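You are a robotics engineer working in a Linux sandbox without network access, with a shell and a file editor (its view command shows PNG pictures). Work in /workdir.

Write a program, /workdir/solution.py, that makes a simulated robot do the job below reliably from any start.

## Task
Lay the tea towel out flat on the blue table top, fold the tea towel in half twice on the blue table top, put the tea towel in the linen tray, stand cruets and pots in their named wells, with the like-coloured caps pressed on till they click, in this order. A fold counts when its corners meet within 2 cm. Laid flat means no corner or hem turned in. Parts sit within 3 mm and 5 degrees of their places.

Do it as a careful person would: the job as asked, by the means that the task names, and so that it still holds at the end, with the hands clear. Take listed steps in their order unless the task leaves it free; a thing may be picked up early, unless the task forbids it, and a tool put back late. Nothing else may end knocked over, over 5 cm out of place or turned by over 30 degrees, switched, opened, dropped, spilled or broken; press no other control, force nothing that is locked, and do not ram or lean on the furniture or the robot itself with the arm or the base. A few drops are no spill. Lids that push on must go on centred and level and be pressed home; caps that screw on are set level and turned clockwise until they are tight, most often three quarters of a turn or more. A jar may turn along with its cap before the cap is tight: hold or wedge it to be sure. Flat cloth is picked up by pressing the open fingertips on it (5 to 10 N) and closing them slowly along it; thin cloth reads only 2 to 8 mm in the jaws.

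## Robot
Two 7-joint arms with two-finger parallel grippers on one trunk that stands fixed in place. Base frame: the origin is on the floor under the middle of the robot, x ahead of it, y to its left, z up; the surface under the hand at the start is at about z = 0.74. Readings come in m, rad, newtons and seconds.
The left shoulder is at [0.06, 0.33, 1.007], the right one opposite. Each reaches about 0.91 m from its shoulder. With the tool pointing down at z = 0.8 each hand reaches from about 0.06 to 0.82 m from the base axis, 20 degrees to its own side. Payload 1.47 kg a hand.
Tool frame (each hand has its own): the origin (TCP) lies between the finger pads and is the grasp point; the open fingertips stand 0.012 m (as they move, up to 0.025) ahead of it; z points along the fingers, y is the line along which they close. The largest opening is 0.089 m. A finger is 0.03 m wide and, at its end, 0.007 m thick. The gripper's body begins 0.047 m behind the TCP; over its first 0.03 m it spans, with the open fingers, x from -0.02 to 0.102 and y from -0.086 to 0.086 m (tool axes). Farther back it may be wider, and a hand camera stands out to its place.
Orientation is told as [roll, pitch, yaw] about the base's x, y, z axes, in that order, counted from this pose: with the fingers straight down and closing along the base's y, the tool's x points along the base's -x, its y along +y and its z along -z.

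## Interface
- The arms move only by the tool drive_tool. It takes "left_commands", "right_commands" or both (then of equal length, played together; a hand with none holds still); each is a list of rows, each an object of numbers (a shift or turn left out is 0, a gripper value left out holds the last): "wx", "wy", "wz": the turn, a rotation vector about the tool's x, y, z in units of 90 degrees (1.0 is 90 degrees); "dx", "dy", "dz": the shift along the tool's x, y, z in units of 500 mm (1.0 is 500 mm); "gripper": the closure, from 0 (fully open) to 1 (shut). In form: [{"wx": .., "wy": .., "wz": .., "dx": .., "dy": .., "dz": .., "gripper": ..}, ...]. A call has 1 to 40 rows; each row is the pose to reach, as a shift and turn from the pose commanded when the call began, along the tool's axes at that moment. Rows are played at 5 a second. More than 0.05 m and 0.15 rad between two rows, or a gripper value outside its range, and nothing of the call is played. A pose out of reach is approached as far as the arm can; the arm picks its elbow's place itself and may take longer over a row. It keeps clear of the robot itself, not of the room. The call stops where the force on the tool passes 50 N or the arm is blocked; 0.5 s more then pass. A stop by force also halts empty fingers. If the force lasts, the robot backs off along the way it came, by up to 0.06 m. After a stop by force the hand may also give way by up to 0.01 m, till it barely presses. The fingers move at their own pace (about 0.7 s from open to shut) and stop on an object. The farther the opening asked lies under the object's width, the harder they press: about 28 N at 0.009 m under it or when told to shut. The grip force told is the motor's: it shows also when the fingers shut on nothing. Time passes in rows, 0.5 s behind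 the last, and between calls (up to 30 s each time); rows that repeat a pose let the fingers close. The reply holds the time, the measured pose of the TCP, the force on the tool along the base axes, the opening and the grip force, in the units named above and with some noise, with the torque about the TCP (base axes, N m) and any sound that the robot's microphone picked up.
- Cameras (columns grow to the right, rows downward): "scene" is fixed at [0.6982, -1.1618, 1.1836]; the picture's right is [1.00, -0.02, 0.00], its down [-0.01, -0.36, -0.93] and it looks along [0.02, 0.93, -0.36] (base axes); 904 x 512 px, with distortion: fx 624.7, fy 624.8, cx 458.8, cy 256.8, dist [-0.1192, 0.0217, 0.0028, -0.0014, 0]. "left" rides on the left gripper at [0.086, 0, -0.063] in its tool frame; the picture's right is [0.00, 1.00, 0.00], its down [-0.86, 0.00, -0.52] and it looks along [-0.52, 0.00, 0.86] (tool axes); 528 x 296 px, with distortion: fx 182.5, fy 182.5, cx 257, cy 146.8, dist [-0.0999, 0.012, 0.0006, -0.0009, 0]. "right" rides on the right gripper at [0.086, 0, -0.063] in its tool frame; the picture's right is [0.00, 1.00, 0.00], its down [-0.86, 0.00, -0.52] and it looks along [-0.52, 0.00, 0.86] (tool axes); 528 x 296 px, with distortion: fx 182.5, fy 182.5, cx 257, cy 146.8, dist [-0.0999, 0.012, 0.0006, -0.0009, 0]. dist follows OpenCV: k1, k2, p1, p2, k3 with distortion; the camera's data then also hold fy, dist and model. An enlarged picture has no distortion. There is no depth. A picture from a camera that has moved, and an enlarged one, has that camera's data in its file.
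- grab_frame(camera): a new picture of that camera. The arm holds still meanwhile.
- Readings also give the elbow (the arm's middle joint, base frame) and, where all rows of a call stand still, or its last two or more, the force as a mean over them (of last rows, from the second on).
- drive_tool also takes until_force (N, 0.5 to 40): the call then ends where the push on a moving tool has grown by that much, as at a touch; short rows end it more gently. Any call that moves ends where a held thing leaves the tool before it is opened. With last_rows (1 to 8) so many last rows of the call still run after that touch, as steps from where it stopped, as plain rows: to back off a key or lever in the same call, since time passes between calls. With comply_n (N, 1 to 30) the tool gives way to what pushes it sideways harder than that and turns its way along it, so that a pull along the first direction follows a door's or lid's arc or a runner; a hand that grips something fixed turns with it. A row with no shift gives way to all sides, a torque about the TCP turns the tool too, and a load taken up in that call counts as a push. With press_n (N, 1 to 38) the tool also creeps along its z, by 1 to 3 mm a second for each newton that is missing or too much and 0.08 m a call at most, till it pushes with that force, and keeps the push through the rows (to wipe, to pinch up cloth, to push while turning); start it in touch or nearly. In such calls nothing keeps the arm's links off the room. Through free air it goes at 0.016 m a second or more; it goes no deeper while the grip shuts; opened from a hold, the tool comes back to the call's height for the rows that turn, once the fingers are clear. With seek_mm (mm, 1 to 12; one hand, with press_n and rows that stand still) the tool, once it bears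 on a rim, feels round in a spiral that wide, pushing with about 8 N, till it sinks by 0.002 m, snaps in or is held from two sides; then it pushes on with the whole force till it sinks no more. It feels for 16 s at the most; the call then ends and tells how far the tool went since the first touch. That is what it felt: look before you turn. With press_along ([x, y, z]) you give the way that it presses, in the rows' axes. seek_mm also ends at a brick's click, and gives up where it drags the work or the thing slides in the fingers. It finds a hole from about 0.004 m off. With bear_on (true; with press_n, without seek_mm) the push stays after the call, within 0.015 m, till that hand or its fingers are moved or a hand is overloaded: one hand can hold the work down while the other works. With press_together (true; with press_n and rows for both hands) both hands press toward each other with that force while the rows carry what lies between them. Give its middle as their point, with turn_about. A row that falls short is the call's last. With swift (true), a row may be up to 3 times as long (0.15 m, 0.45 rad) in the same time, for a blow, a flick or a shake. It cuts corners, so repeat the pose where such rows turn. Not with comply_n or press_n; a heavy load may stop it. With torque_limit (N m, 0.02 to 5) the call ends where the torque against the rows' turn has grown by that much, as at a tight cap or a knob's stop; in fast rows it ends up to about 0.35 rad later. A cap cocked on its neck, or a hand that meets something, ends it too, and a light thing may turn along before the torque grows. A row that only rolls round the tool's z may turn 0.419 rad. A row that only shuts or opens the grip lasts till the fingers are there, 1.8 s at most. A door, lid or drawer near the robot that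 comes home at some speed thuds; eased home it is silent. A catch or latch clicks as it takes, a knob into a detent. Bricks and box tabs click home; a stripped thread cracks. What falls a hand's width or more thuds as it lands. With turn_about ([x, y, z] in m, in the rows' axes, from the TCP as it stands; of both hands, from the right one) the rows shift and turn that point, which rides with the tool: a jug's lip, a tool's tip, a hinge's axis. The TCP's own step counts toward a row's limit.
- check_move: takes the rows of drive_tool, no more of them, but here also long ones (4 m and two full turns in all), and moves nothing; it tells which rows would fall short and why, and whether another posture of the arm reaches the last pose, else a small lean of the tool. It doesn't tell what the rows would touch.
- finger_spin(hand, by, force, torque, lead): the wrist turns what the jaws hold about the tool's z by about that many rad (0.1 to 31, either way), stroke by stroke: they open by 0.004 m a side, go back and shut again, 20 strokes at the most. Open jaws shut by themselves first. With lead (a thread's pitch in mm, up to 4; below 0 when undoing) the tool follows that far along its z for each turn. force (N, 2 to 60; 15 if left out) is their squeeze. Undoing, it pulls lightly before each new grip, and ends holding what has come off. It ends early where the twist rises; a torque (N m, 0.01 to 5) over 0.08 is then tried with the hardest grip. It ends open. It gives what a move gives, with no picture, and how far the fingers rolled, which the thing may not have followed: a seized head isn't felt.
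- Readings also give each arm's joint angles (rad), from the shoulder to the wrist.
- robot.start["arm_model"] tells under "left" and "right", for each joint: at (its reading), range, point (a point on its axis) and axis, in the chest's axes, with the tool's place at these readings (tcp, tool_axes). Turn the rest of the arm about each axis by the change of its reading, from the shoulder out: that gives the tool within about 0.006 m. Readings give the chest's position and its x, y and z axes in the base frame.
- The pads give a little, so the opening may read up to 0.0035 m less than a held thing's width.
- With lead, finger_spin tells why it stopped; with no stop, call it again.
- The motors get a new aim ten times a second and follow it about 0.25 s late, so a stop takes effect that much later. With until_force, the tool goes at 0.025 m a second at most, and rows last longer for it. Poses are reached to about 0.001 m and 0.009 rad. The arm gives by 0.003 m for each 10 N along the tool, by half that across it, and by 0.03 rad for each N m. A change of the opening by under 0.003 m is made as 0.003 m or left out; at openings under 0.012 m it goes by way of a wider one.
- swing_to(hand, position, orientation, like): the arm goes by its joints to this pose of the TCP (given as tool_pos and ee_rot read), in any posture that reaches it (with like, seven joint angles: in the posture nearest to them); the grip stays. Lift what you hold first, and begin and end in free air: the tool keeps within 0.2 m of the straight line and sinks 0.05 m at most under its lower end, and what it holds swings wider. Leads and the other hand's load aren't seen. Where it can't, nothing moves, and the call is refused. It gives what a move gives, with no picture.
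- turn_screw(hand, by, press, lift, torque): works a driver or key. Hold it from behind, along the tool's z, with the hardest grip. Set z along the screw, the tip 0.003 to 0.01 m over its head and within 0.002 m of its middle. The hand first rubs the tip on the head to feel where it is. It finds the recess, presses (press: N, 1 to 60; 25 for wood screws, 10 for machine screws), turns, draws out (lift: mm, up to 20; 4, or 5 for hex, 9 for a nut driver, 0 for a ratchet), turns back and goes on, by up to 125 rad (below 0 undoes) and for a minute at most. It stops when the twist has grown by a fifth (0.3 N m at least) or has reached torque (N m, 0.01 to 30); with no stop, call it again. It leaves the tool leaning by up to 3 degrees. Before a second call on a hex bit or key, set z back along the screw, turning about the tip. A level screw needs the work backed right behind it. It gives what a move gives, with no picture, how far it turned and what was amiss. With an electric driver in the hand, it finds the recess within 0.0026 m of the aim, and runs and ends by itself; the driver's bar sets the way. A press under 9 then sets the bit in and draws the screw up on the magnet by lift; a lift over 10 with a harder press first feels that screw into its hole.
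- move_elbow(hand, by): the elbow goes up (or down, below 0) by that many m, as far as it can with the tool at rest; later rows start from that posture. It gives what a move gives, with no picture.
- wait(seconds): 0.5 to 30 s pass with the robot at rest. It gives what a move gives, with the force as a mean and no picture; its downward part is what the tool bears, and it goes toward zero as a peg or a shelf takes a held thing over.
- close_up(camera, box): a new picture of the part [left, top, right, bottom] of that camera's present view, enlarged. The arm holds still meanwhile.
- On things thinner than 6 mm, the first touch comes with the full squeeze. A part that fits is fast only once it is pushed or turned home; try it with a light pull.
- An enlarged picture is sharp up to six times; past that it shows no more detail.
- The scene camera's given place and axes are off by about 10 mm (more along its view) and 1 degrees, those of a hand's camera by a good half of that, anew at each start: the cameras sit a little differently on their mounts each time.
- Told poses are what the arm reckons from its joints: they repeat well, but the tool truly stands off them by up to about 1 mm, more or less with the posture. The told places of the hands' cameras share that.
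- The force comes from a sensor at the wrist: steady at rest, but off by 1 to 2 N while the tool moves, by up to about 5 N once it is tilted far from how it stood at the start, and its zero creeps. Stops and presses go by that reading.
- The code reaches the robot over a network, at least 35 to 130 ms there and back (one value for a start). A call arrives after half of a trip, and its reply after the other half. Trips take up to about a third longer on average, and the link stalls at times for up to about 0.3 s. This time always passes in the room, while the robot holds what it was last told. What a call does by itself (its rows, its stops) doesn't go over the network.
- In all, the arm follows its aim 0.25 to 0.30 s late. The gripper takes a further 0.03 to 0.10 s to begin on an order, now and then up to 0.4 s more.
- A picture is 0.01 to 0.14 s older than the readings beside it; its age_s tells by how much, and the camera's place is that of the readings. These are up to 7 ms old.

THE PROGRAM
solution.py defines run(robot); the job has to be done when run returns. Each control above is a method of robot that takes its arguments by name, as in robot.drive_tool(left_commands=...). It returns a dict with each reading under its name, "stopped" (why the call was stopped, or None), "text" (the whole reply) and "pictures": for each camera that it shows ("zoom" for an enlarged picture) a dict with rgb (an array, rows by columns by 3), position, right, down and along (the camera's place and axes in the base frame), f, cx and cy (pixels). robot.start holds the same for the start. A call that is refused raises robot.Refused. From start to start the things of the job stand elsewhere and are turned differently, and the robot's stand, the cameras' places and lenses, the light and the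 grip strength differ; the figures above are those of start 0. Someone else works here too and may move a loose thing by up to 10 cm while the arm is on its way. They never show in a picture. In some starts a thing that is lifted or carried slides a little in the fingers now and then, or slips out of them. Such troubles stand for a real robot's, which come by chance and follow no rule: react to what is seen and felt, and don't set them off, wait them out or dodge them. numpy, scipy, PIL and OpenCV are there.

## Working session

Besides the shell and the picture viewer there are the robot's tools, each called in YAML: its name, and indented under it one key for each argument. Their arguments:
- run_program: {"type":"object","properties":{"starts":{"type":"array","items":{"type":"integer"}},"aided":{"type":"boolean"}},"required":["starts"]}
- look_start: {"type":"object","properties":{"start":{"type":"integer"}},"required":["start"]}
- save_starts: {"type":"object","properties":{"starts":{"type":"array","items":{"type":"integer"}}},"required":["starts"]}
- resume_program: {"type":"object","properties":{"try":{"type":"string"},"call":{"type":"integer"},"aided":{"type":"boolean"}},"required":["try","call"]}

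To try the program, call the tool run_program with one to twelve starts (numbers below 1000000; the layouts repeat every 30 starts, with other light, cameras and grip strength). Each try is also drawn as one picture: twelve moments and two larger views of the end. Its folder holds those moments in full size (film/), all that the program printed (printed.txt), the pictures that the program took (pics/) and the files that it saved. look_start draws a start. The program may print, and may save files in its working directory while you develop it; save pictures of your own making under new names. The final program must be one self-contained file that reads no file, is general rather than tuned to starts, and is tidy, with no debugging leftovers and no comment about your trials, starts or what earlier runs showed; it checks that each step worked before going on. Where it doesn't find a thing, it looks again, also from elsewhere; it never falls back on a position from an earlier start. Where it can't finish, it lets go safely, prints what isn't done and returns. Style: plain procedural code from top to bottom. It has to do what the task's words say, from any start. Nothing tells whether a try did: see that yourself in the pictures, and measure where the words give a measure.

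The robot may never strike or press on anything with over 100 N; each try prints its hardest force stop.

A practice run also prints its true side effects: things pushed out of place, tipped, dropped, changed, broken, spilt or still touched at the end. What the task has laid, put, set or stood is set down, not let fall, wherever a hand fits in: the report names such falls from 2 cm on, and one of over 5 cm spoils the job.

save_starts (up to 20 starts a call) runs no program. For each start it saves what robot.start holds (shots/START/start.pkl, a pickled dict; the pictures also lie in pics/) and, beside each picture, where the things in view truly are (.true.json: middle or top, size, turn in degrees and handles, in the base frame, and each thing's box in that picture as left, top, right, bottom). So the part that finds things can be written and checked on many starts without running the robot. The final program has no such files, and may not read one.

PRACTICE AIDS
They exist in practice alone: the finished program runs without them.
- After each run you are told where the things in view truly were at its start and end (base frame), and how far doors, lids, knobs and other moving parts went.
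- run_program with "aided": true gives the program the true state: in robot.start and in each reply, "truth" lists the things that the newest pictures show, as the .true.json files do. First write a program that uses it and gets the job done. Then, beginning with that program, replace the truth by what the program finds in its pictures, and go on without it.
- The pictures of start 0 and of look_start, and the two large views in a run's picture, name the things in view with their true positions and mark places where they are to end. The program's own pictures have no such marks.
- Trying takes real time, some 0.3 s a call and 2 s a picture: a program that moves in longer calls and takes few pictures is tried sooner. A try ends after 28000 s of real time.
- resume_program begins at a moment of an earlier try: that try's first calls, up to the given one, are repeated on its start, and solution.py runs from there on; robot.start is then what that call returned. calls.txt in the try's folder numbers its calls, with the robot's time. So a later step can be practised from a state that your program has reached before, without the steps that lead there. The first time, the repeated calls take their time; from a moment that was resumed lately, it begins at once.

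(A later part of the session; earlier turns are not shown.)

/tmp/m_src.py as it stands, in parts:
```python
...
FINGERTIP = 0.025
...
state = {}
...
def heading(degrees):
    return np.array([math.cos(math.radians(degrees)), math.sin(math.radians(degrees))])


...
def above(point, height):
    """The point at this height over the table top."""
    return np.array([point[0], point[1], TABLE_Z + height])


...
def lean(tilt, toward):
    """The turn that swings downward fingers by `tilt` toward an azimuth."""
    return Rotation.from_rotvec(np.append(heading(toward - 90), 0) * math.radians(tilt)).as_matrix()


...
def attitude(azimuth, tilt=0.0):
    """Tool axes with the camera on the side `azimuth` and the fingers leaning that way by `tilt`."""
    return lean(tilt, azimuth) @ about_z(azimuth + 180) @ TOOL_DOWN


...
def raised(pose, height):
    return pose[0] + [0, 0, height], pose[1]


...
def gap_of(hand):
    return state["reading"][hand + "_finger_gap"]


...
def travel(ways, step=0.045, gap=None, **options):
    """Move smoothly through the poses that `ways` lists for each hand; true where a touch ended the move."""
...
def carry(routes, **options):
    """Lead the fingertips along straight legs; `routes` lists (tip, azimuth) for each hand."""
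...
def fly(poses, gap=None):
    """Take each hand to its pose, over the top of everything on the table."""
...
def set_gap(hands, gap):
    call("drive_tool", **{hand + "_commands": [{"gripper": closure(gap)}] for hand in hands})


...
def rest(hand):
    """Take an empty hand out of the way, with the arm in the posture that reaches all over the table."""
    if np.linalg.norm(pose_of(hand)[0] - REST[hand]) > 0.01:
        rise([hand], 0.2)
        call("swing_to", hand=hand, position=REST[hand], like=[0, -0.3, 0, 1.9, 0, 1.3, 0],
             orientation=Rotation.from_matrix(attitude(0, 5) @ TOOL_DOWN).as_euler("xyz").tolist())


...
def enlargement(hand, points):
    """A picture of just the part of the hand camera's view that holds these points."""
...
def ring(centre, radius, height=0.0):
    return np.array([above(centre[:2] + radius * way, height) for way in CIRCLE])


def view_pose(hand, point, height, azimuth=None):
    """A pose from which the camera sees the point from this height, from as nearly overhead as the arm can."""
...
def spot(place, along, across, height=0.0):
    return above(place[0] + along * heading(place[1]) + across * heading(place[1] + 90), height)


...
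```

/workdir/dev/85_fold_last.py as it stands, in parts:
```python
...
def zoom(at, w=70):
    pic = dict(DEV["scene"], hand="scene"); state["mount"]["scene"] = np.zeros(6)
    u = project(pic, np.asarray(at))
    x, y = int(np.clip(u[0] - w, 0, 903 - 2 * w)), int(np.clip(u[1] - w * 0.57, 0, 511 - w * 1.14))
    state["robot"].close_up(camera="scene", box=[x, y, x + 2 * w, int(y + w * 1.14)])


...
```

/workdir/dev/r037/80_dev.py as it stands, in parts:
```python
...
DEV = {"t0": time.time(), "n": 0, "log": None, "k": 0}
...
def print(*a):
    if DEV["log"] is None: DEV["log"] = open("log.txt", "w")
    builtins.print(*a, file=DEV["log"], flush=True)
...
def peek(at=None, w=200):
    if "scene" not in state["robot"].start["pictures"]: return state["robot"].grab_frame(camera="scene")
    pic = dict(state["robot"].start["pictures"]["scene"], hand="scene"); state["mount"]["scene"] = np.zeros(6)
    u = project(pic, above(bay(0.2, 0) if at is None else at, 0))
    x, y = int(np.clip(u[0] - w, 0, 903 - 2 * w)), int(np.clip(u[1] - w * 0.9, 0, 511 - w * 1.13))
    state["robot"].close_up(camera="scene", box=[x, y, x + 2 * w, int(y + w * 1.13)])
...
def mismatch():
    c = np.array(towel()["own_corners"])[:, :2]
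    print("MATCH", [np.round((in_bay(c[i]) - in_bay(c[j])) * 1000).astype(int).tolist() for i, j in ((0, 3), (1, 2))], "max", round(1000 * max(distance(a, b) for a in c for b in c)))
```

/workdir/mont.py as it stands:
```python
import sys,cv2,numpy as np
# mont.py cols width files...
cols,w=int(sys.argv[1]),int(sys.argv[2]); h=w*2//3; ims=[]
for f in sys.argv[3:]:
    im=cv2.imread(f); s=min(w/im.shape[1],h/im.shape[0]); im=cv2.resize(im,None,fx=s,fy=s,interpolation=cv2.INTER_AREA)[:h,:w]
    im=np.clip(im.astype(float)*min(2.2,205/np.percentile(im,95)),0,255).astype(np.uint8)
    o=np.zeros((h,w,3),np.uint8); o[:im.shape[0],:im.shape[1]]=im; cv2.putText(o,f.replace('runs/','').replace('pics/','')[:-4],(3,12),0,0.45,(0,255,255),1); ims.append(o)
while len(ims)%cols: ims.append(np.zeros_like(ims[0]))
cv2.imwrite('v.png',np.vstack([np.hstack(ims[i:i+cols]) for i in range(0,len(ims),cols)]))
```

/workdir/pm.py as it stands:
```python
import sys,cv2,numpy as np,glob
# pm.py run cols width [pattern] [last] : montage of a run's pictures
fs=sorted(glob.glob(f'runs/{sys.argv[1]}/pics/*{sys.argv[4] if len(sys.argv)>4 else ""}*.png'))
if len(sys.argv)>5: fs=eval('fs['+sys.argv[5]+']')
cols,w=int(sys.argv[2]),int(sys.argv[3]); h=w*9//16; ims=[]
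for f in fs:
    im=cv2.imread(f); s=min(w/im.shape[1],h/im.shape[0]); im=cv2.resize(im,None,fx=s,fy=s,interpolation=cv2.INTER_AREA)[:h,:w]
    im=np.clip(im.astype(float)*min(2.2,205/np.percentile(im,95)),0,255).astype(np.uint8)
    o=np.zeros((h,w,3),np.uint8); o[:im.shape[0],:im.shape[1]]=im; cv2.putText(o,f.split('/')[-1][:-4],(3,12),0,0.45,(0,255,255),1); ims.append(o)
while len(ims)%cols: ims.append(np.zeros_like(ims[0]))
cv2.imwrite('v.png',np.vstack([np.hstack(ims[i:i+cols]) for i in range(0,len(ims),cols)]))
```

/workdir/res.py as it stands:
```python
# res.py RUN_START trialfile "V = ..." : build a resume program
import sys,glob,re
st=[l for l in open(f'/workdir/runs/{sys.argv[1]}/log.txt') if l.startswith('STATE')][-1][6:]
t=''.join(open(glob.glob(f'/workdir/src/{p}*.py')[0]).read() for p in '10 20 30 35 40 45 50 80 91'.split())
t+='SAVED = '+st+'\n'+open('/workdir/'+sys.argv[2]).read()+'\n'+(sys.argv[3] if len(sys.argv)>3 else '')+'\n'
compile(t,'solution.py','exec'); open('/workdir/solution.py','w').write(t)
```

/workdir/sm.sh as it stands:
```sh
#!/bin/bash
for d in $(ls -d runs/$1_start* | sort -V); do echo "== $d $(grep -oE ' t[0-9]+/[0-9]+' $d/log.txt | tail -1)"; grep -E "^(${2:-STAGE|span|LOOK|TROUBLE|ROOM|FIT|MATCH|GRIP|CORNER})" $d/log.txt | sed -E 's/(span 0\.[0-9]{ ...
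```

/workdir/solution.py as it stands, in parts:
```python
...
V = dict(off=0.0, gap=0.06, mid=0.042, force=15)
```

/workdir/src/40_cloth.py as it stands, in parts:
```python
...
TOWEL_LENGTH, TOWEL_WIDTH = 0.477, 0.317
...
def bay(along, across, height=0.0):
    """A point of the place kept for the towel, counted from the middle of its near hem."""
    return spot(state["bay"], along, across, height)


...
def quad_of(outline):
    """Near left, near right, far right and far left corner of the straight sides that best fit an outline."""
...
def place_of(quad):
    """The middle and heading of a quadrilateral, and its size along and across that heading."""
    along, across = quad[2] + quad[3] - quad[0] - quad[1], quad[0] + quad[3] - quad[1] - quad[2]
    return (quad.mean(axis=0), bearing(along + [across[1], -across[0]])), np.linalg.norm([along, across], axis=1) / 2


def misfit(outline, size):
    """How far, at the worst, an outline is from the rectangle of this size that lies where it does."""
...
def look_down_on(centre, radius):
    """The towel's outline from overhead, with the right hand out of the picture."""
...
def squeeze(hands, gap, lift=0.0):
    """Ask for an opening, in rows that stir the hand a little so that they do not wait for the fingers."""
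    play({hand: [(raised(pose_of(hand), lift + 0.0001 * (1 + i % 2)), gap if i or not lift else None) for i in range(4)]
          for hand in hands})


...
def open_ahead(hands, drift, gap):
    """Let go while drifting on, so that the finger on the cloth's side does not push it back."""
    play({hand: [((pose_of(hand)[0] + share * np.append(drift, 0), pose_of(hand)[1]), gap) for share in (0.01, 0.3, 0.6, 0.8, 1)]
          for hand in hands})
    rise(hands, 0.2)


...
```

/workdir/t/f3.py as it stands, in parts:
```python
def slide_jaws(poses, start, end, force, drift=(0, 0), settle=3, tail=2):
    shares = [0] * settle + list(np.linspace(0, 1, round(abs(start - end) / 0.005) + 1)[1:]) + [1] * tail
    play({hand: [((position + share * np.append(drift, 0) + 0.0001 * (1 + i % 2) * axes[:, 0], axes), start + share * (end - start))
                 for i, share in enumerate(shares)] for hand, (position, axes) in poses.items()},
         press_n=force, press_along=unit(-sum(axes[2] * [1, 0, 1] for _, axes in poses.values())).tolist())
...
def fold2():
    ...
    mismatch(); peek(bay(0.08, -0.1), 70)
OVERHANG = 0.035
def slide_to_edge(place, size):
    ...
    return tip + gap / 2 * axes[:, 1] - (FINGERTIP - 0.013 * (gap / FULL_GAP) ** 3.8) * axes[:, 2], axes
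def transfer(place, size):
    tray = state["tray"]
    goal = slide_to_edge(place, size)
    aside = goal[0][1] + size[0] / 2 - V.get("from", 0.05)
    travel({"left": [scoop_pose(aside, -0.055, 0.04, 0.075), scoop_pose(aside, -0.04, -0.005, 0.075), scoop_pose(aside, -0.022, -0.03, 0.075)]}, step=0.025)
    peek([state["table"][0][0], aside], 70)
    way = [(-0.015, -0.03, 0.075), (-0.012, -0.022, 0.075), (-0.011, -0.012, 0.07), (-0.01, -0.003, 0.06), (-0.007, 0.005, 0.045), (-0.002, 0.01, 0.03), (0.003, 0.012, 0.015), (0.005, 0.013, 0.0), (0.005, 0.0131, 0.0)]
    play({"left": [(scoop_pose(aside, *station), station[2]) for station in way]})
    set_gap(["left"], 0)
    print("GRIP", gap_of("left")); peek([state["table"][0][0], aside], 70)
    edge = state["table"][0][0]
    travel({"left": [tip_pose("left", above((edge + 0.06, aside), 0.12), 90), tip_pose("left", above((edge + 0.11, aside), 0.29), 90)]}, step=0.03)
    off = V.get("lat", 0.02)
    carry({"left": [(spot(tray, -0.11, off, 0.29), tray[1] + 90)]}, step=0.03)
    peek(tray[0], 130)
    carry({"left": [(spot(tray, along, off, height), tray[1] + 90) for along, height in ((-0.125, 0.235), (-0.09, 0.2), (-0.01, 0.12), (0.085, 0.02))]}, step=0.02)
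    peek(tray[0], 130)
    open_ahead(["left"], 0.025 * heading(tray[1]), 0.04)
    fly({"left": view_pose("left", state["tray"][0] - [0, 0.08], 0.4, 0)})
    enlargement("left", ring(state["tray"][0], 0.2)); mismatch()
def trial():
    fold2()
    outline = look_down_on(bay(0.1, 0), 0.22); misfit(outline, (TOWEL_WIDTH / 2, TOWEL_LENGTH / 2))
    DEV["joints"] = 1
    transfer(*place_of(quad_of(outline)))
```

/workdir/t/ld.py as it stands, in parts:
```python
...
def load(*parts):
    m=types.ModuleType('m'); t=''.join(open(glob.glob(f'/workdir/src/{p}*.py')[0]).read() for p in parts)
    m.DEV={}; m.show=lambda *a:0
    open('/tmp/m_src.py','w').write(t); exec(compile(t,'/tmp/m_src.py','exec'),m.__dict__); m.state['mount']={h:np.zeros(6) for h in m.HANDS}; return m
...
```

```bash
cd /workdir && for s in 8 4; do sed -n '/STAGE fold2/,/STAGE\|MATCH.*\nxx/p' runs/037_start$s/log.txt | sed -E 's/<[a-z_]+//; s/ t[0-9]+\/[0-9]+//' | cut -c1-220 | grep -v "rest\|fly "; sed -n '/STAGE tray/,/MATCH/p' runs/037_start$s/log.txt | sed -E 's/<[a-z_]+//; s/ t[0-9]+\/[0-9]+//' | cut -c1-220; done; ls runs/037_start8/pics | tail -40 | tr '\n' ' '
```

```text
STAGE fold2
288 pinch L[497,182,768] F[1,0,0] g80.0/0 R[492,20,768] F[1,0,0] g80.0/0 C[[345,-116,8],[30,-112,5],[28,-111,1],[344,-117,1]] o0.51
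289 pinch L[500,180,767] F[0,0,16] g10.7/18 R[497,24,767] F[1,0,17] g7.1/25 C[[311,-118,8],[73,-113,5],[69,-112,1],[311,-119,1]] o0.40
TORQUE [([0.02, 0.22, 0.02], array([ 3.4, -2.3, -1.4])), ([-0.1, 0.08, 0.0], array([ 4.9,  3.6, -1.2]))]
290 squeeze L[499,180,767] F[3,-1,9] g10.5/18 R[497,24,767] F[2,1,12] g7.1/25 C[[311,-118,8],[73,-113,5],[69,-112,1],[311,-119,1]] o0.39
291 set_gap L[499,180,767] F[3,-1,9] g10.5/18 R[497,24,767] F[3,1,12] g7.1/25 C[[311,-118,8],[73,-113,5],[69,-112,1],[311,-119,1]] o0.39
GRIP 0.08 16 [0.0105, 0.0071]
293 trail L[455,180,934] F[1,0,0] g6.7/23 R[451,24,931] F[0,0,0] g6.1/22 C[[159,-117,45],[118,-111,52],[120,-110,40],[144,-113,40]] o0.06
294 trail L[238,175,863] F[0,0,0] g6.7/23 R[235,24,864] F[1,0,0] g6.1/21 C[[-62,-120,-22],[-94,-115,-15],[-90,-112,-27],[-73,-116,-26]] o0.06
295 trail L[460,176,777] F[0,0,2] g7.1/24 R[460,24,778] F[0,0,2] g6.1/22 C[[39,-123,1],[39,-118,10],[31,-116,7],[33,-118,6]] o0.21
296 open_ahead L[510,176,776] F[1,0,0] g60.1/0 R[510,23,778] F[0,0,0] g59.6/0 C[[38,-123,1],[37,-118,11],[30,-116,7],[32,-118,6]] o0.25
297 rise L[508,175,966] F[1,0,0] g60.1/0 R[509,23,965] F[1,0,0] g59.6/0 C[[38,-123,1],[37,-118,11],[30,-116,7],[32,-118,6]] o0.25
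LOOK [[38, -123], [37, -118], [30, -116], [32, -118]] 0.25
MATCH [[6, -5], [7, -2]] max 11
FIT [162. 236.] [5. 4. 4. 7.] [-5.  3.]
STAGE tray
STAGE tray
302 rest L[420,300,1120] F[1,0,0] g88.8/0 C[[38,-123,1],[37,-118,11],[30,-116,7],[32,-118,6]] o0.25
303 fly L[418,174,816] F[1,0,0] g69.9/0 C[[38,-123,1],[37,-118,11],[30,-116,7],[32,-118,6]] o0.25
304 pinch L[419,175,767] F[1,0,0] g69.9/0 C[[38,-123,1],[37,-118,11],[30,-116,7],[32,-118,6]] o0.25
305 pinch L[423,140,768] F[2,4,14] g7.6/7 C[[40,-121,1],[41,-116,10],[33,-114,7],[35,-117,6]] o0.20
TORQUE [([0.07, 0.14, 0.0], array([  3.9, -35.2,  -0.4]))]
306 squeeze L[421,140,768] F[2,1,8] g7.1/7 C[[41,-122,1],[41,-117,10],[33,-115,7],[35,-118,6]] o0.20
307 set_gap L[421,140,768] F[2,1,8] g7.1/6 C[[41,-122,1],[41,-117,10],[33,-115,7],[35,-118,6]] o0.20
GRIP 0.0071
308 put_in_tray L[418,80,1036] F[1,0,0] g6.7/6 C[[55,-18,85],[50,-60,108],[43,-50,105],[54,-40,98]] o0.06
309 put_in_tray L[365,419,1039] F[1,0,0] g6.7/5 E[-61,395,1271] J[18,-36,-26,133,-15,80,-88] C[[64,371,88],[21,377,109],[29,381,107],[41,373,99]] o0.05
311 put_in_tray L[549,428,790] F[1,0,0] g6.7/6 C[[85,375,6],[63,366,14],[69,382,10],[76,386,10]] o0.20
312 open_ahead L[574,430,789] F[1,0,0] g49.6/0 C[[85,375,6],[63,366,14],[68,382,10],[75,386,9]] o0.22
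313 rise L[573,429,966] F[0,0,0] g49.6/0 C[[85,375,6],[63,366,14],[68,382,10],[75,386,9]] o0.22
314 fly L[412,345,1052] F[1,0,0] g49.6/0 E[-88,375,1262] J[13,-41,-12,143,-10,59,6] C[[85,375,6],[63,366,14],[68,382,10],[75,386,9]] o0.22
MATCH [[10, -11], [-5, -16]] max 24
STAGE fold2
152 pinch L[514,80,768] F[0,0,0] g69.6/0 R[508,-81,767] F[1,0,0] g70.0/0 C[[307,-124,8],[-7,-107,10],[-3,-107,1],[314,-120,1]] o0.51
153 pinch L[518,78,767] F[-2,0,16] g11.2/24 R[515,-77,767] F[2,0,16] g4.1/7 C[[276,-127,7],[28,-109,9],[23,-107,2],[293,-123,1]] o0.42
TORQUE [([0.0, 0.14, 0.0], array([ 3.4, -2.2, -1.2])), ([-0.07, 0.03, 0.01], array([ 6.3,  3.3, -0.9]))]
154 squeeze L[518,78,767] F[0,-2,11] g11.2/24 R[514,-77,767] F[4,2,11] g4.1/7 C[[276,-127,7],[28,-109,9],[22,-107,2],[293,-123,1]] o0.42
155 set_gap L[518,78,767] F[0,-2,10] g11.2/23 R[514,-77,767] F[4,2,11] g4.1/7 C[[276,-127,7],[28,-109,9],[22,-107,2],[293,-123,1]] o0.42
GRIP 0.07 16 [0.0112, 0.0041]
157 trail L[474,80,931] F[0,0,0] g10.4/21 R[466,-77,928] F[1,0,-1] g3.6/7 C[[128,-120,39],[92,-106,38],[109,-103,19],[121,-113,19]] o0.07
158 trail L[287,76,861] F[0,0,0] g10.4/21 R[287,-76,862] F[0,0,0] g3.6/7 C[[-58,-117,-27],[-96,-114,-25],[-80,-111,-45],[-68,-113,-46]] o0.07
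159 trail L[509,77,777] F[0,0,0] g10.4/21 R[509,-77,776] F[0,0,0] g4.1/7 C[[32,-130,1],[22,-117,12],[6,-115,2],[10,-123,1]] o0.25
160 open_ahead L[558,76,777] F[0,0,1] g60.3/0 R[559,-77,777] F[0,0,0] g60.1/0 C[[31,-130,1],[21,-117,12],[5,-115,2],[10,-123,1]] o0.27
161 rise L[558,76,965] F[0,0,0] g60.3/0 R[558,-78,965] F[0,0,0] g60.1/0 C[[31,-130,1],[21,-117,12],[5,-115,2],[10,-123,1]] o0.27
LOOK [[31, -130], [21, -117], [5, -115], [10, -123]] 0.27
MATCH [[21, -7], [16, -2]] max 30
FIT [164. 238.] [ 8.  4.  1. 11.] [-8.  7.]
STAGE tray
STAGE tray
166 rest L[420,300,1120] F[0,0,0] g88.8/0 C[[31,-130,1],[21,-117,12],[5,-115,2],[10,-123,1]] o0.27
167 fly L[446,74,814] F[0,0,0] g70.0/0 C[[31,-130,1],[21,-117,12],[5,-115,2],[10,-123,1]] o0.27
168 pinch L[446,75,768] F[0,0,0] g70.0/0 C[[31,-130,1],[21,-117,12],[5,-115,2],[10,-123,1]] o0.27
169 pinch L[450,40,768] F[-1,4,15] g6.4/13 C[[31,-135,1],[22,-121,12],[5,-120,2],[9,-127,1]] o0.22
TORQUE [([0.03, 0.07, -0.01], array([  5. , -34.5,  -0.3]))]
170 squeeze L[450,40,768] F[0,2,9] g6.0/13 C[[31,-136,1],[22,-121,12],[5,-120,2],[9,-127,1]] o0.22
171 set_gap L[450,40,768] F[1,3,9] g6.0/13 C[[31,-136,1],[22,-121,12],[5,-120,2],[9,-127,1]] o0.22
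GRIP 0.006
172 put_in_tray L[448,-23,1036] F[0,0,0] g6.0/12 C[[34,-31,73],[22,-70,117],[-2,-70,119],[0,-56,102]] o0.06
173 put_in_tray L[405,342,1040] F[0,0,0] g5.2/28 E[-21,366,1291] J[16,-27,-14,130,-7,77,-88] C[[55,392,76],[5,406,119],[9,434,121],[26,430,104]] o0.06
175 put_in_tray L[589,333,790] F[0,0,0] g5.2/28 C[[43,394,6],[73,412,22],[80,440,7],[65,432,6]] o0.23
176 open_ahead L[615,332,790] F[0,0,0] g49.6/0 C[[43,394,6],[73,412,22],[79,440,7],[65,431,6]] o0.25
177 rise L[614,332,966] F[0,0,0] g49.6/0 C[[43,394,6],[73,412,22],[79,440,7],[65,431,6]] o0.25
178 fly L[452,257,1053] F[0,0,0] g49.6/0 C[[43,394,6],[73,412,22],[79,440,7],[65,431,6]] o0.25
MATCH [[-22, -37], [-6, -28]] max 58
394_zoom.json 394_zoom.png 412_zoom.json 412_zoom.png 414_zoom.json 414_zoom.png 416_zoom.json 416_zoom.png 432_zoom.json 432_zoom.png 434_zoom.json 434_zoom.png 436_zoom.json 436_zoom.png 452_zoom.json 452_zoom.png 454_zoom.json 454_zoom.png 456_zoom.json 456_zoom.png 473_zoom.json 473_zoom.png 478_zoom.json 478_zoom.png 479_right.json 479_right.png 481_right.json 481_right.png 483_zoom.json 483_zoom.png 484_right.json 484_right.png 486_right.json 486_right.png 488_zoom.json 488_zoom.png 489_right.json 489_right.png 490_zoom.json 490_zoom.png 
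```

```bash
cd /workdir && ls runs/037_start8/pics/*zoom.png | sed -n 1,200p | xargs -n1 basename | tr '\n' ' '; python3 - <<'E'
import json,glob
for f in sorted(glob.glob('/workdir/runs/037_start8/pics/3[5-9]*zoom.json')):
    j=json.load(open(f)); print(f[-14:], j.get('position'))
E
```

```text
013_zoom.png 014_zoom.png 015_zoom.png 016_zoom.png 017_zoom.png 018_zoom.png 020_zoom.png 021_zoom.png 022_zoom.png 024_zoom.png 025_zoom.png 026_zoom.png 028_zoom.png 029_zoom.png 030_zoom.png 031_zoom.png 032_zoom.png 033_zoom.png 039_zoom.png 040_zoom.png 041_zoom.png 044_zoom.png 045_zoom.png 046_zoom.png 048_zoom.png 049_zoom.png 050_zoom.png 060_zoom.png 062_zoom.png 065_zoom.png 080_zoom.png 082_zoom.png 097_zoom.png 100_zoom.png 115_zoom.png 210_zoom.png 220_zoom.png 222_zoom.png 273_zoom.png 287_zoom.png 304_zoom.png 310_zoom.png 320_zoom.png 331_zoom.png 338_zoom.png 347_zoom.png 357_zoom.png 363_zoom.png 366_zoom.png 368_zoom.png 370_zoom.png 372_zoom.png 390_zoom.png 392_zoom.png 394_zoom.png 412_zoom.png 414_zoom.png 416_zoom.png 432_zoom.png 434_zoom.png 436_zoom.png 452_zoom.png 454_zoom.png 456_zoom.png 473_zoom.png 478_zoom.png 483_zoom.png 488_zoom.png 490_zoom.png /357_zoom.json [0.2118, -0.9399, 1.2345]
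/363_zoom.json [0.4742, 0.345, 1.1408]
/366_zoom.json [0.7593, -0.1713, 1.0183]
/368_zoom.json [0.3931, -0.2382, 1.0093]
/370_zoom.json [0.7607, -0.1725, 1.0191]
/372_zoom.json [0.3023, -0.1949, 0.9615]
/390_zoom.json [0.4765, -0.1466, 1.011]
/392_zoom.json [0.7607, -0.1709, 1.0198]
/394_zoom.json [0.5319, -0.1167, 0.9634]
```

```bash
cd /workdir && P=runs/037_start8/pics; python3 mont.py 2 750 $P/338_zoom.png $P/347_zoom.png $P/357_zoom.png $P/363_zoom.png
```

```text
(no output)
```

View /workdir/v.png

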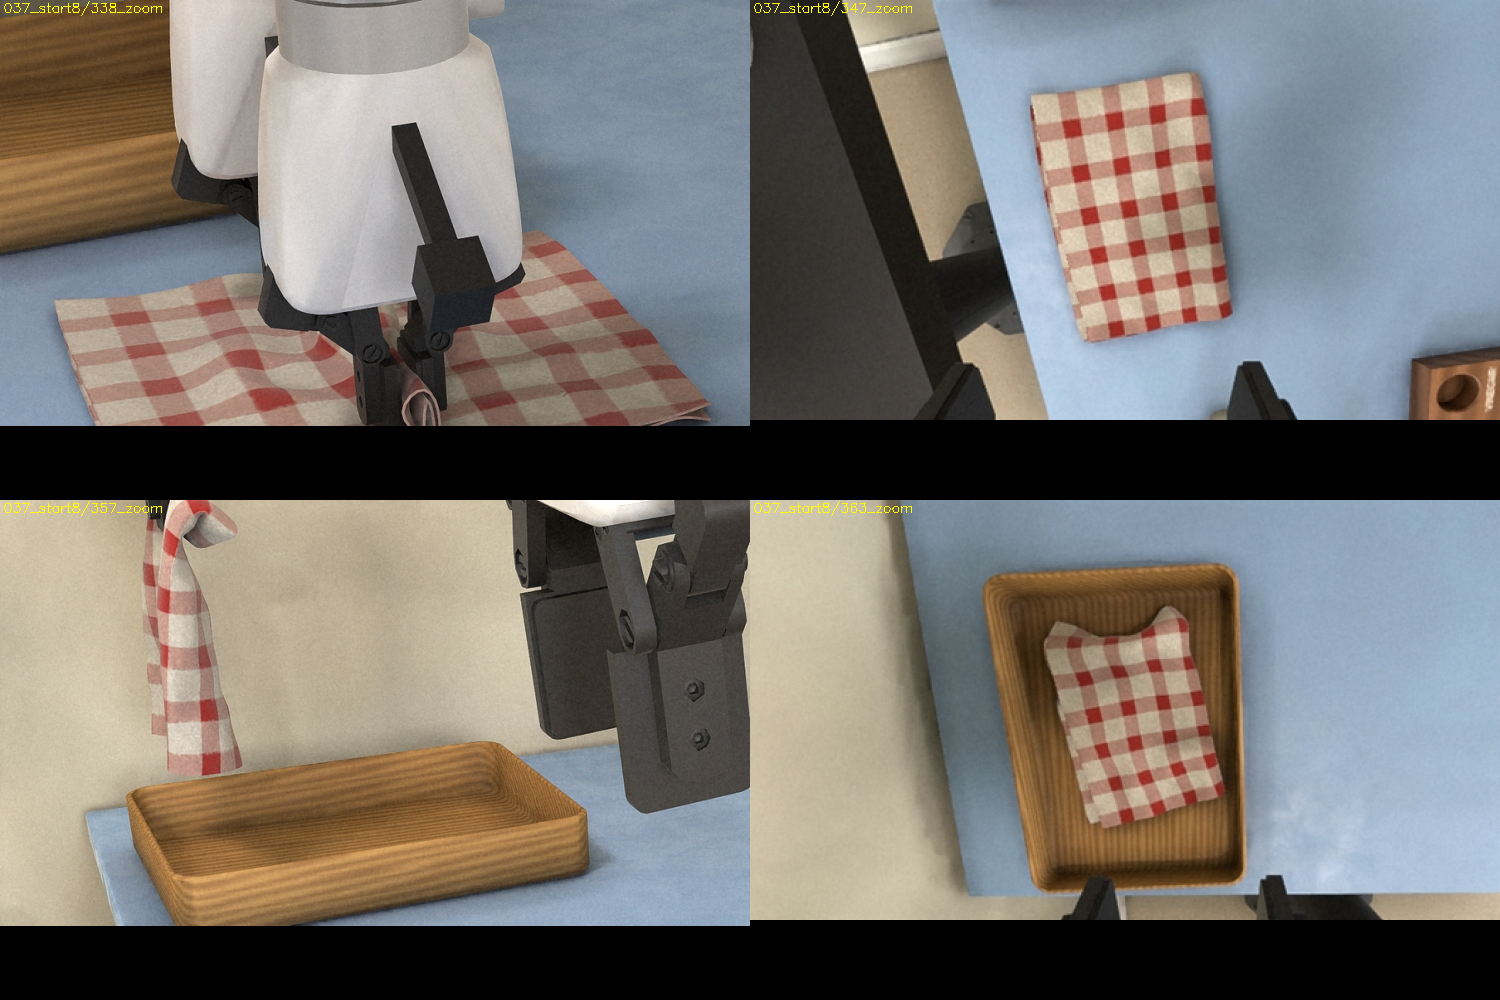

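```bash
cd /workdir && sed -n '/FIT/,$p' runs/044_start2/log.txt | sed -E 's/<[a-z_]+//; s/ t[0-9]+\/[0-9]+//' | cut -c1-230; python3 pm.py 044_start2 2 750 zoom -6:
```

```text
FIT [168. 242.] [2. 7. 5. 5.] [-5. 10.]
22 fly L[452,-40,806] F[0,0,0] g74.5/0 E[232,260,1240] J[13,30,33,111,-21,46,151] C[[20,-124,1],[16,-125,6],[32,-138,1],[41,-128,1]] o0.26
23 slide_to_edge L[453,-39,768] F[0,0,0] g74.5/0 E[246,251,1226] J[16,34,29,111,-24,42,153] C[[20,-124,1],[16,-125,6],[32,-138,1],[41,-128,1]] o0.26
24 slide_to_edge L[388,-11,761] F[1,-1,4] g74.8/1 E[241,295,1240] J[-1,31,47,126,-38,37,73] C[[-43,66,-13],[-50,70,-2],[-58,56,-15],[-46,46,-17]] o0.27
25 rise L[387,-10,852] F[0,0,0] g74.5/0 E[184,311,1277] J[-12,18,61,125,-22,47,62] C[[-43,67,-15],[-51,71,-5],[-56,57,-19],[-44,46,-20]] o0.27
26 transfer L[325,24,749] F[0,-1,0] g74.5/0 E[-76,136,1187] J[-45,-47,125,154,38,-5,142] C[[-43,67,-15],[-51,71,-5],[-56,57,-19],[-45,46,-20]] o0.27
28 transfer L[320,25,772] F[0,0,0] g13.3/28 E[-92,158,1196] J[-37,-45,117,155,39,-1,141] C[[-38,64,28],[-36,68,36],[-39,56,21],[-32,44,18]] o0.26
29 set_gap L[320,25,772] F[0,0,0] g13.3/28 E[-92,158,1196] J[-37,-45,117,155,39,-1,141] C[[-38,64,28],[-36,68,36],[-39,56,21],[-32,44,18]] o0.26
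GRIP 0.0133
31 transfer L[440,25,1056] F[0,-1,0] g5.6/6 E[71,244,1292] J[-60,-13,91,101,13,79,119] C[[79,62,312],[89,67,316],[77,55,311],[82,44,305]] o0.08
32 transfer L[524,413,1054] F[0,0,0] g5.6/7 E[105,332,1301] J[-53,-2,43,104,1,77,75] C[[166,451,310],[176,455,314],[164,444,309],[167,432,303]] o0.08
34 transfer L[718,398,786] F[0,-1,3] g4.8/28 E[309,426,1139] J[-27,55,33,72,-31,62,95] C[[357,435,42],[370,440,47],[358,429,41],[361,417,35]] o0.20
36 open_ahead L[743,396,784] F[0,0,0] g39.9/0 E[327,412,1111] J[-23,61,32,61,-30,66,94] C[[399,433,14],[407,435,6],[405,417,26],[382,420,15]] o0.25
37 rise L[739,396,966] F[0,0,0] g39.9/0 E[287,405,1185] J[-26,45,37,61,-27,75,92] C[[399,432,14],[407,435,6],[427,413,13],[382,420,15]] o0.26
38 fly L[570,305,1054] F[0,0,0] g39.9/0 E[74,271,1298] J[-58,-14,56,116,14,54,-8] C[[399,432,14],[407,435,6],[427,413,13],[382,420,15]] o0.26
MATCH [[17, 12], [-20, 22]] max 46
```

View /workdir/v.png

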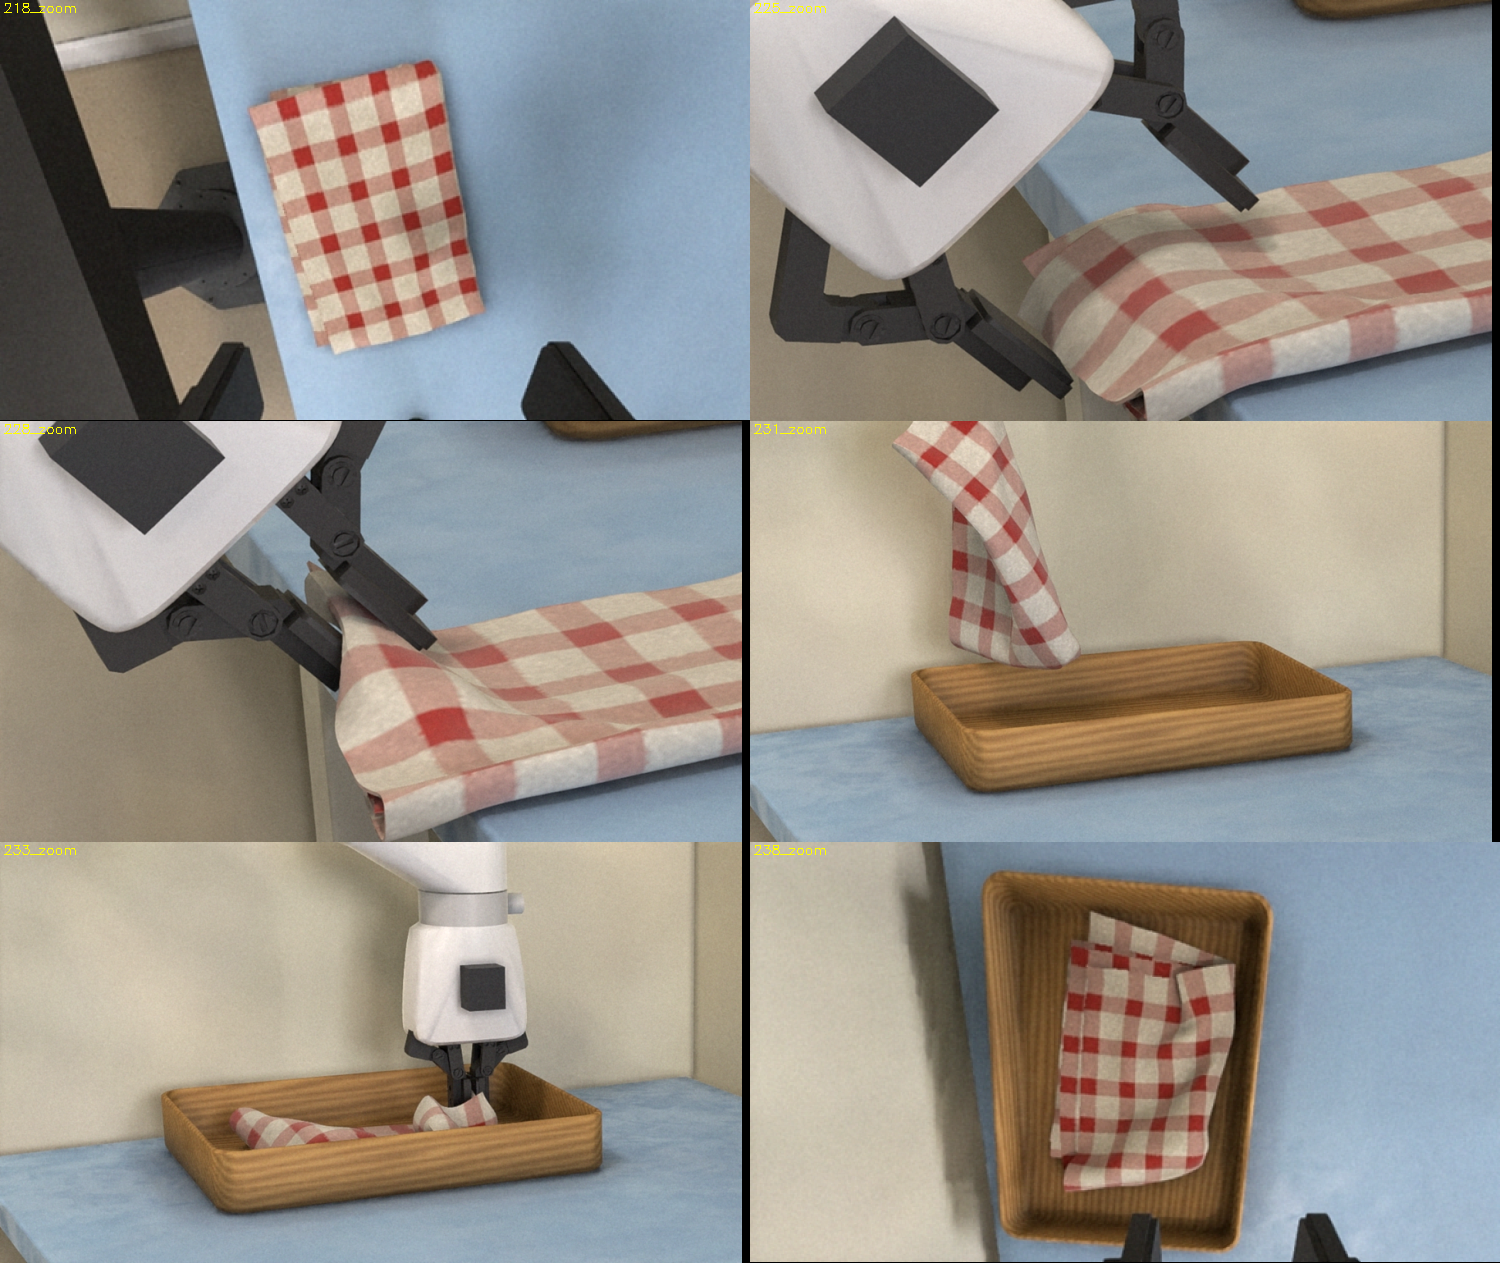

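```bash
cd /workdir
python3 - <<'E'
s=open('/workdir/t/f3.py').read()
s=s[:s.index('OVERHANG = ')]
s+='''
def transfer(place, size):
    tray = state["tray"]
    gap, out, force = V.get("tgap", 0.05), V.get("out", 0.004), V.get("tforce", 8)
    rest("left")
    way = heading(place[1] + 90)
    point = spot(place, V.get("lat", 0), size[1] / 2 + out - gap / 2)
    axes = lean(V.get("lean", 4), place[1] - 90) @ attitude(place[1])
    pose = (above(point, 0.005) - FINGERTIP * axes[:, 2], axes)
    fly({"left": raised(pose, 0.04)}, gap=gap)
    travel({"left": [pose]}, step=0.025)
    slide_jaws({"left": pose}, gap, 0.006, force, -gap / 2 * way)
    squeeze(["left"], 0.0, 0.003); set_gap(["left"], 0.0)
    print("GRIP", gap_of("left")); peek(point, 70)
    carry({"left": [(spot(place, 0, 0.0, 0.12), place[1]), (spot(place, 0, -0.04, 0.235), place[1])]}, step=0.03)
    edge = (state["table"][0][0] - tray[0][0]) / heading(tray[1])[0] - 0.045
    carry({"left": [(spot(tray, edge, 0, height), tray[1] - 90) for height in (0.235, 0.1)]}, step=0.035)
    peek(spot(tray, edge, 0), 130)
    carry({"left": [(spot(tray, along, 0, height), tray[1] - 90) for along, height in ((-0.16, 0.085), (-0.07, 0.07))]}, step=0.025)
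    peek(spot(tray, -0.15, 0), 130)
    carry({"left": [(spot(tray, along, 0, height), tray[1] - 90) for along, height in ((0.03, 0.025), (0.085, 0.012))]}, step=0.02)
    open_ahead(["left"], 0.025 * heading(tray[1]), 0.04)
    fly({"left": view_pose("left", state["tray"][0] - [0, 0.08], 0.4, 0)})
    enlargement("left", ring(state["tray"][0], 0.2)); mismatch()
def trial():
    fold2()
    outline = look_down_on(bay(0.1, 0), 0.22); misfit(outline, (TOWEL_WIDTH / 2, TOWEL_LENGTH / 2))
    DEV["joints"] = 1
    transfer(*place_of(quad_of(outline)))
'''
open('/workdir/t/f4.py','w').write(s)
E
python3 res.py 037_start2 t/f4.py 'V = dict(off=0.0, gap=0.058, mid=0.042, force=16, h=0.0058)'
```

```text
(no output)
```

resume_program:
  try: "037_start2"
  call: 159
  aided: true

```text
start 2: the program ran to its end; ended at 386 s after 38 calls; force stops 0; side effects: none; picture: runs/045_start2/film.png
truly, at the start (base frame, m): tea towel middle [0.581, -0.034, 0.762], its own corners [[0.698, -0.042, 0.741], [0.631, 0.011, 0.741], [0.455, -0.114, 0.741], [0.541, -0.016, 0.796]], 19% lying open; blue table top top [0.68, 0.0, 0.74], turned 90.0 degrees; linen tray top [0.63, 0.384, 0.745], turned 176.0 degrees; wooden cruet stand middle [0.738, -0.421, 0.752], turned 144.0 degrees; oil cruet middle [0.618, -0.153, 0.791], turned -157.0 degrees; vinegar cruet middle [0.442, -0.494, 0.791], turned 171.0 degrees; salt pot middle [0.415, -0.425, 0.77], turned 157.0 degrees; pepper pot middle [0.45, -0.314, 0.77], turned -113.0 degrees; green cruet cap middle [0.458, -0.241, 0.75], turned -139.0 degrees; purple cruet cap middle [0.523, -0.406, 0.75], turned 154.0 degrees; red thumb nut middle [0.47, -0.64, 0.748], turned 90.0 degrees; red thumb nut middle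 [0.56, -0.64, 0.748], turned 90.0 degrees; silver trough middle [0.45, -0.703, 0.748], turned -90.0 degrees; linen tray middle [0.63, 0.384, 0.765], turned 176.0 degrees
truly, at the end (base frame, m): tea towel middle [0.594, 0.373, 0.753], its own corners [[0.471, 0.313, 0.812], [0.522, 0.457, 0.749], [0.528, 0.46, 0.75], [0.474, 0.281, 0.807]], 25% lying open; blue table top top [0.68, 0.0, 0.74], turned 90.0 degrees; linen tray top [0.63, 0.384, 0.745], turned 176.0 degrees; wooden cruet stand middle [0.738, -0.421, 0.752], turned 144.0 degrees; oil cruet middle [0.621, -0.32, 0.791], turned -172.0 degrees; vinegar cruet middle [0.442, -0.494, 0.791], turned 171.0 degrees; salt pot middle [0.415, -0.425, 0.77], turned 157.0 degrees; pepper pot middle [0.45, -0.314, 0.77], turned -113.0 degrees; green cruet cap middle [0.458, -0.241, 0.75], turned -139.0 degrees; purple cruet cap middle [0.523, -0.406, 0.75], turned 154.0 degrees; linen tray middle [0.63, 0.384, 0.765], turned 176.0 degrees; red thumb nut middle [0.47, -0.64, 0.748], turned 90.0 degrees; silver trough middle [0.45, -0.703, 0.748], turned -90.0 degrees; red thumb nut middle [0.56, -0.64, 0.748], turned 90.0 degrees
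```

```bash
cd /workdir && cat > rl.sh <<'E'
#!/bin/bash
d=$(ls -d runs/${1}_start* | head -1)
sed -E 's/<[a-z_]+//; s/ t[0-9]+\/[0-9]+//' $d/log.txt | grep -v " rest \| fly " | cut -c1-${2:-210}
E
chmod +x rl.sh; ./rl.sh 045; python3 pm.py 045_start2 2 750 zoom -8:
```

```text
1 resume C[[314,-118,1],[-4,-106,2],[-5,-108,4],[310,-121,4]] o0.50
VARIANT {'off': 0.0, 'gap': 0.058, 'mid': 0.042, 'force': 16, 'h': 0.0058}
5 fly2 L[518,85,814] F[0,0,0] g57.6/0 R[512,-78,815] F[0,0,0] g58.0/0 C[[314,-118,1],[-4,-106,2],[-5,-108,4],[310,-121,4]] o0.50
6 fold2 L[517,85,769] F[0,-1,0] g57.6/0 R[511,-79,768] F[0,0,0] g58.0/0 C[[314,-118,1],[-4,-106,2],[-5,-108,4],[310,-121,4]] o0.50
7 slide_jaws2 L[521,83,766] F[0,0,16] g40.5/3 R[514,-76,766] F[-2,0,16] g40.5/4 C[[308,-120,1],[7,-107,2],[6,-109,4],[303,-123,4]] o0.47
9 fold2 L[516,86,767] F[1,-2,9] g6.0/8 R[509,-78,768] F[-2,1,11] g8.0/17 C[[294,-115,1],[23,-112,2],[22,-114,4],[282,-119,4]] o0.43
10 set_gap2 L[516,86,767] F[1,-2,9] g6.0/7 R[509,-78,768] F[-2,1,11] g8.0/17 C[[294,-115,1],[23,-112,2],[22,-114,4],[282,-119,4]] o0.43
GRIP [0.006, 0.008]
12 trail2 L[477,87,933] F[0,0,0] g4.4/28 R[472,-76,932] F[-1,0,0] g4.4/7 C[[140,-112,26],[120,-123,42],[118,-123,43],[140,-116,41]] o0.07
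13 trail2 L[281,80,864] F[0,0,1] g4.4/28 R[281,-81,864] F[0,0,0] g4.4/6 C[[-55,-116,-43],[-82,-129,-26],[-83,-130,-26],[-53,-120,-29]] o0.07
14 trail2 L[504,82,776] F[0,0,1] g4.4/28 R[505,-79,779] F[-1,0,4] g4.4/28 C[[12,-119,1],[26,-130,5],[26,-131,7],[31,-124,1]] o0.24
15 open_ahead2 L[555,81,776] F[0,0,0] g59.7/0 R[555,-80,778] F[0,0,0] g60.4/0 C[[11,-119,1],[26,-130,5],[25,-131,7],[30,-124,1]] o0.26
16 rise L[556,81,966] F[0,-1,0] g59.7/0 R[554,-80,965] F[0,0,0] g60.4/0 C[[11,-119,1],[26,-130,5],[25,-131,7],[30,-124,1]] o0.26
MATCH [[-19, 5], [1, 1]] max 20
LOOK [[11, -119], [26, -130], [25, -131], [30, -124]] 0.26
FIT [163. 239.] [0. 7. 3. 3.] [-6.  5.]
24 transfer L[446,93,769] F[0,-1,1] g50.0/0 E[184,278,1273] J[18,17,12,134,0,27,31] C[[11,-119,1],[26,-130,5],[25,-131,7],[30,-124,1]] o0.26
25 slide_jaws L[449,69,768] F[0,2,7] g12.1/24 E[191,269,1267] J[21,19,12,131,-1,27,35] C[[9,-118,1],[24,-129,5],[23,-131,7],[28,-123,1]] o0.23
26 squeeze L[448,69,768] F[1,0,4] g12.1/24 E[190,269,1268] J[21,19,12,131,-1,28,35] C[[9,-118,1],[24,-130,5],[23,-131,6],[28,-124,1]] o0.23
27 set_gap L[448,69,768] F[1,0,4] g12.1/24 E[190,269,1268] J[21,19,12,131,-1,28,35] C[[9,-118,1],[24,-130,5],[23,-131,6],[28,-124,1]] o0.23
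GRIP 0.0121
29 transfer L[448,-48,998] F[0,0,0] g11.6/24 E[153,258,1280] J[31,13,15,96,-4,72,48] C[[73,-35,1],[53,-50,21],[58,-85,30],[72,-55,1]] o0.10
30 transfer L[288,410,866] F[0,-1,0] g12.1/25 E[-93,423,1245] J[20,-44,-41,163,-30,63,-89] C[[-82,362,-199],[-73,459,-111],[-75,466,-103],[-90,362,-188]] o0.09
32 transfer L[563,390,832] F[0,0,0] g12.1/24 E[207,264,1257] J[38,25,-48,118,25,48,-118] C[[-68,333,-19],[37,478,2],[43,482,4],[-61,296,3]] o0.23
34 transfer L[716,379,778] F[0,0,1] g11.6/24 E[322,276,1137] J[18,56,-34,74,33,61,-115] C[[116,313,75],[165,457,9],[171,460,10],[119,278,68]] o0.23
35 open_ahead L[741,378,777] F[0,0,0] g39.6/0 E[336,289,1111] J[14,61,-33,63,32,65,-112] C[[115,314,72],[166,457,9],[172,460,10],[117,282,68]] o0.25
36 rise L[738,377,965] F[0,0,0] g39.6/0 E[295,288,1185] J[18,45,-40,62,29,76,-111] C[[115,313,72],[166,457,9],[172,460,10],[118,281,67]] o0.25
MATCH [[-3, 32], [-6, -3]] max 187
```

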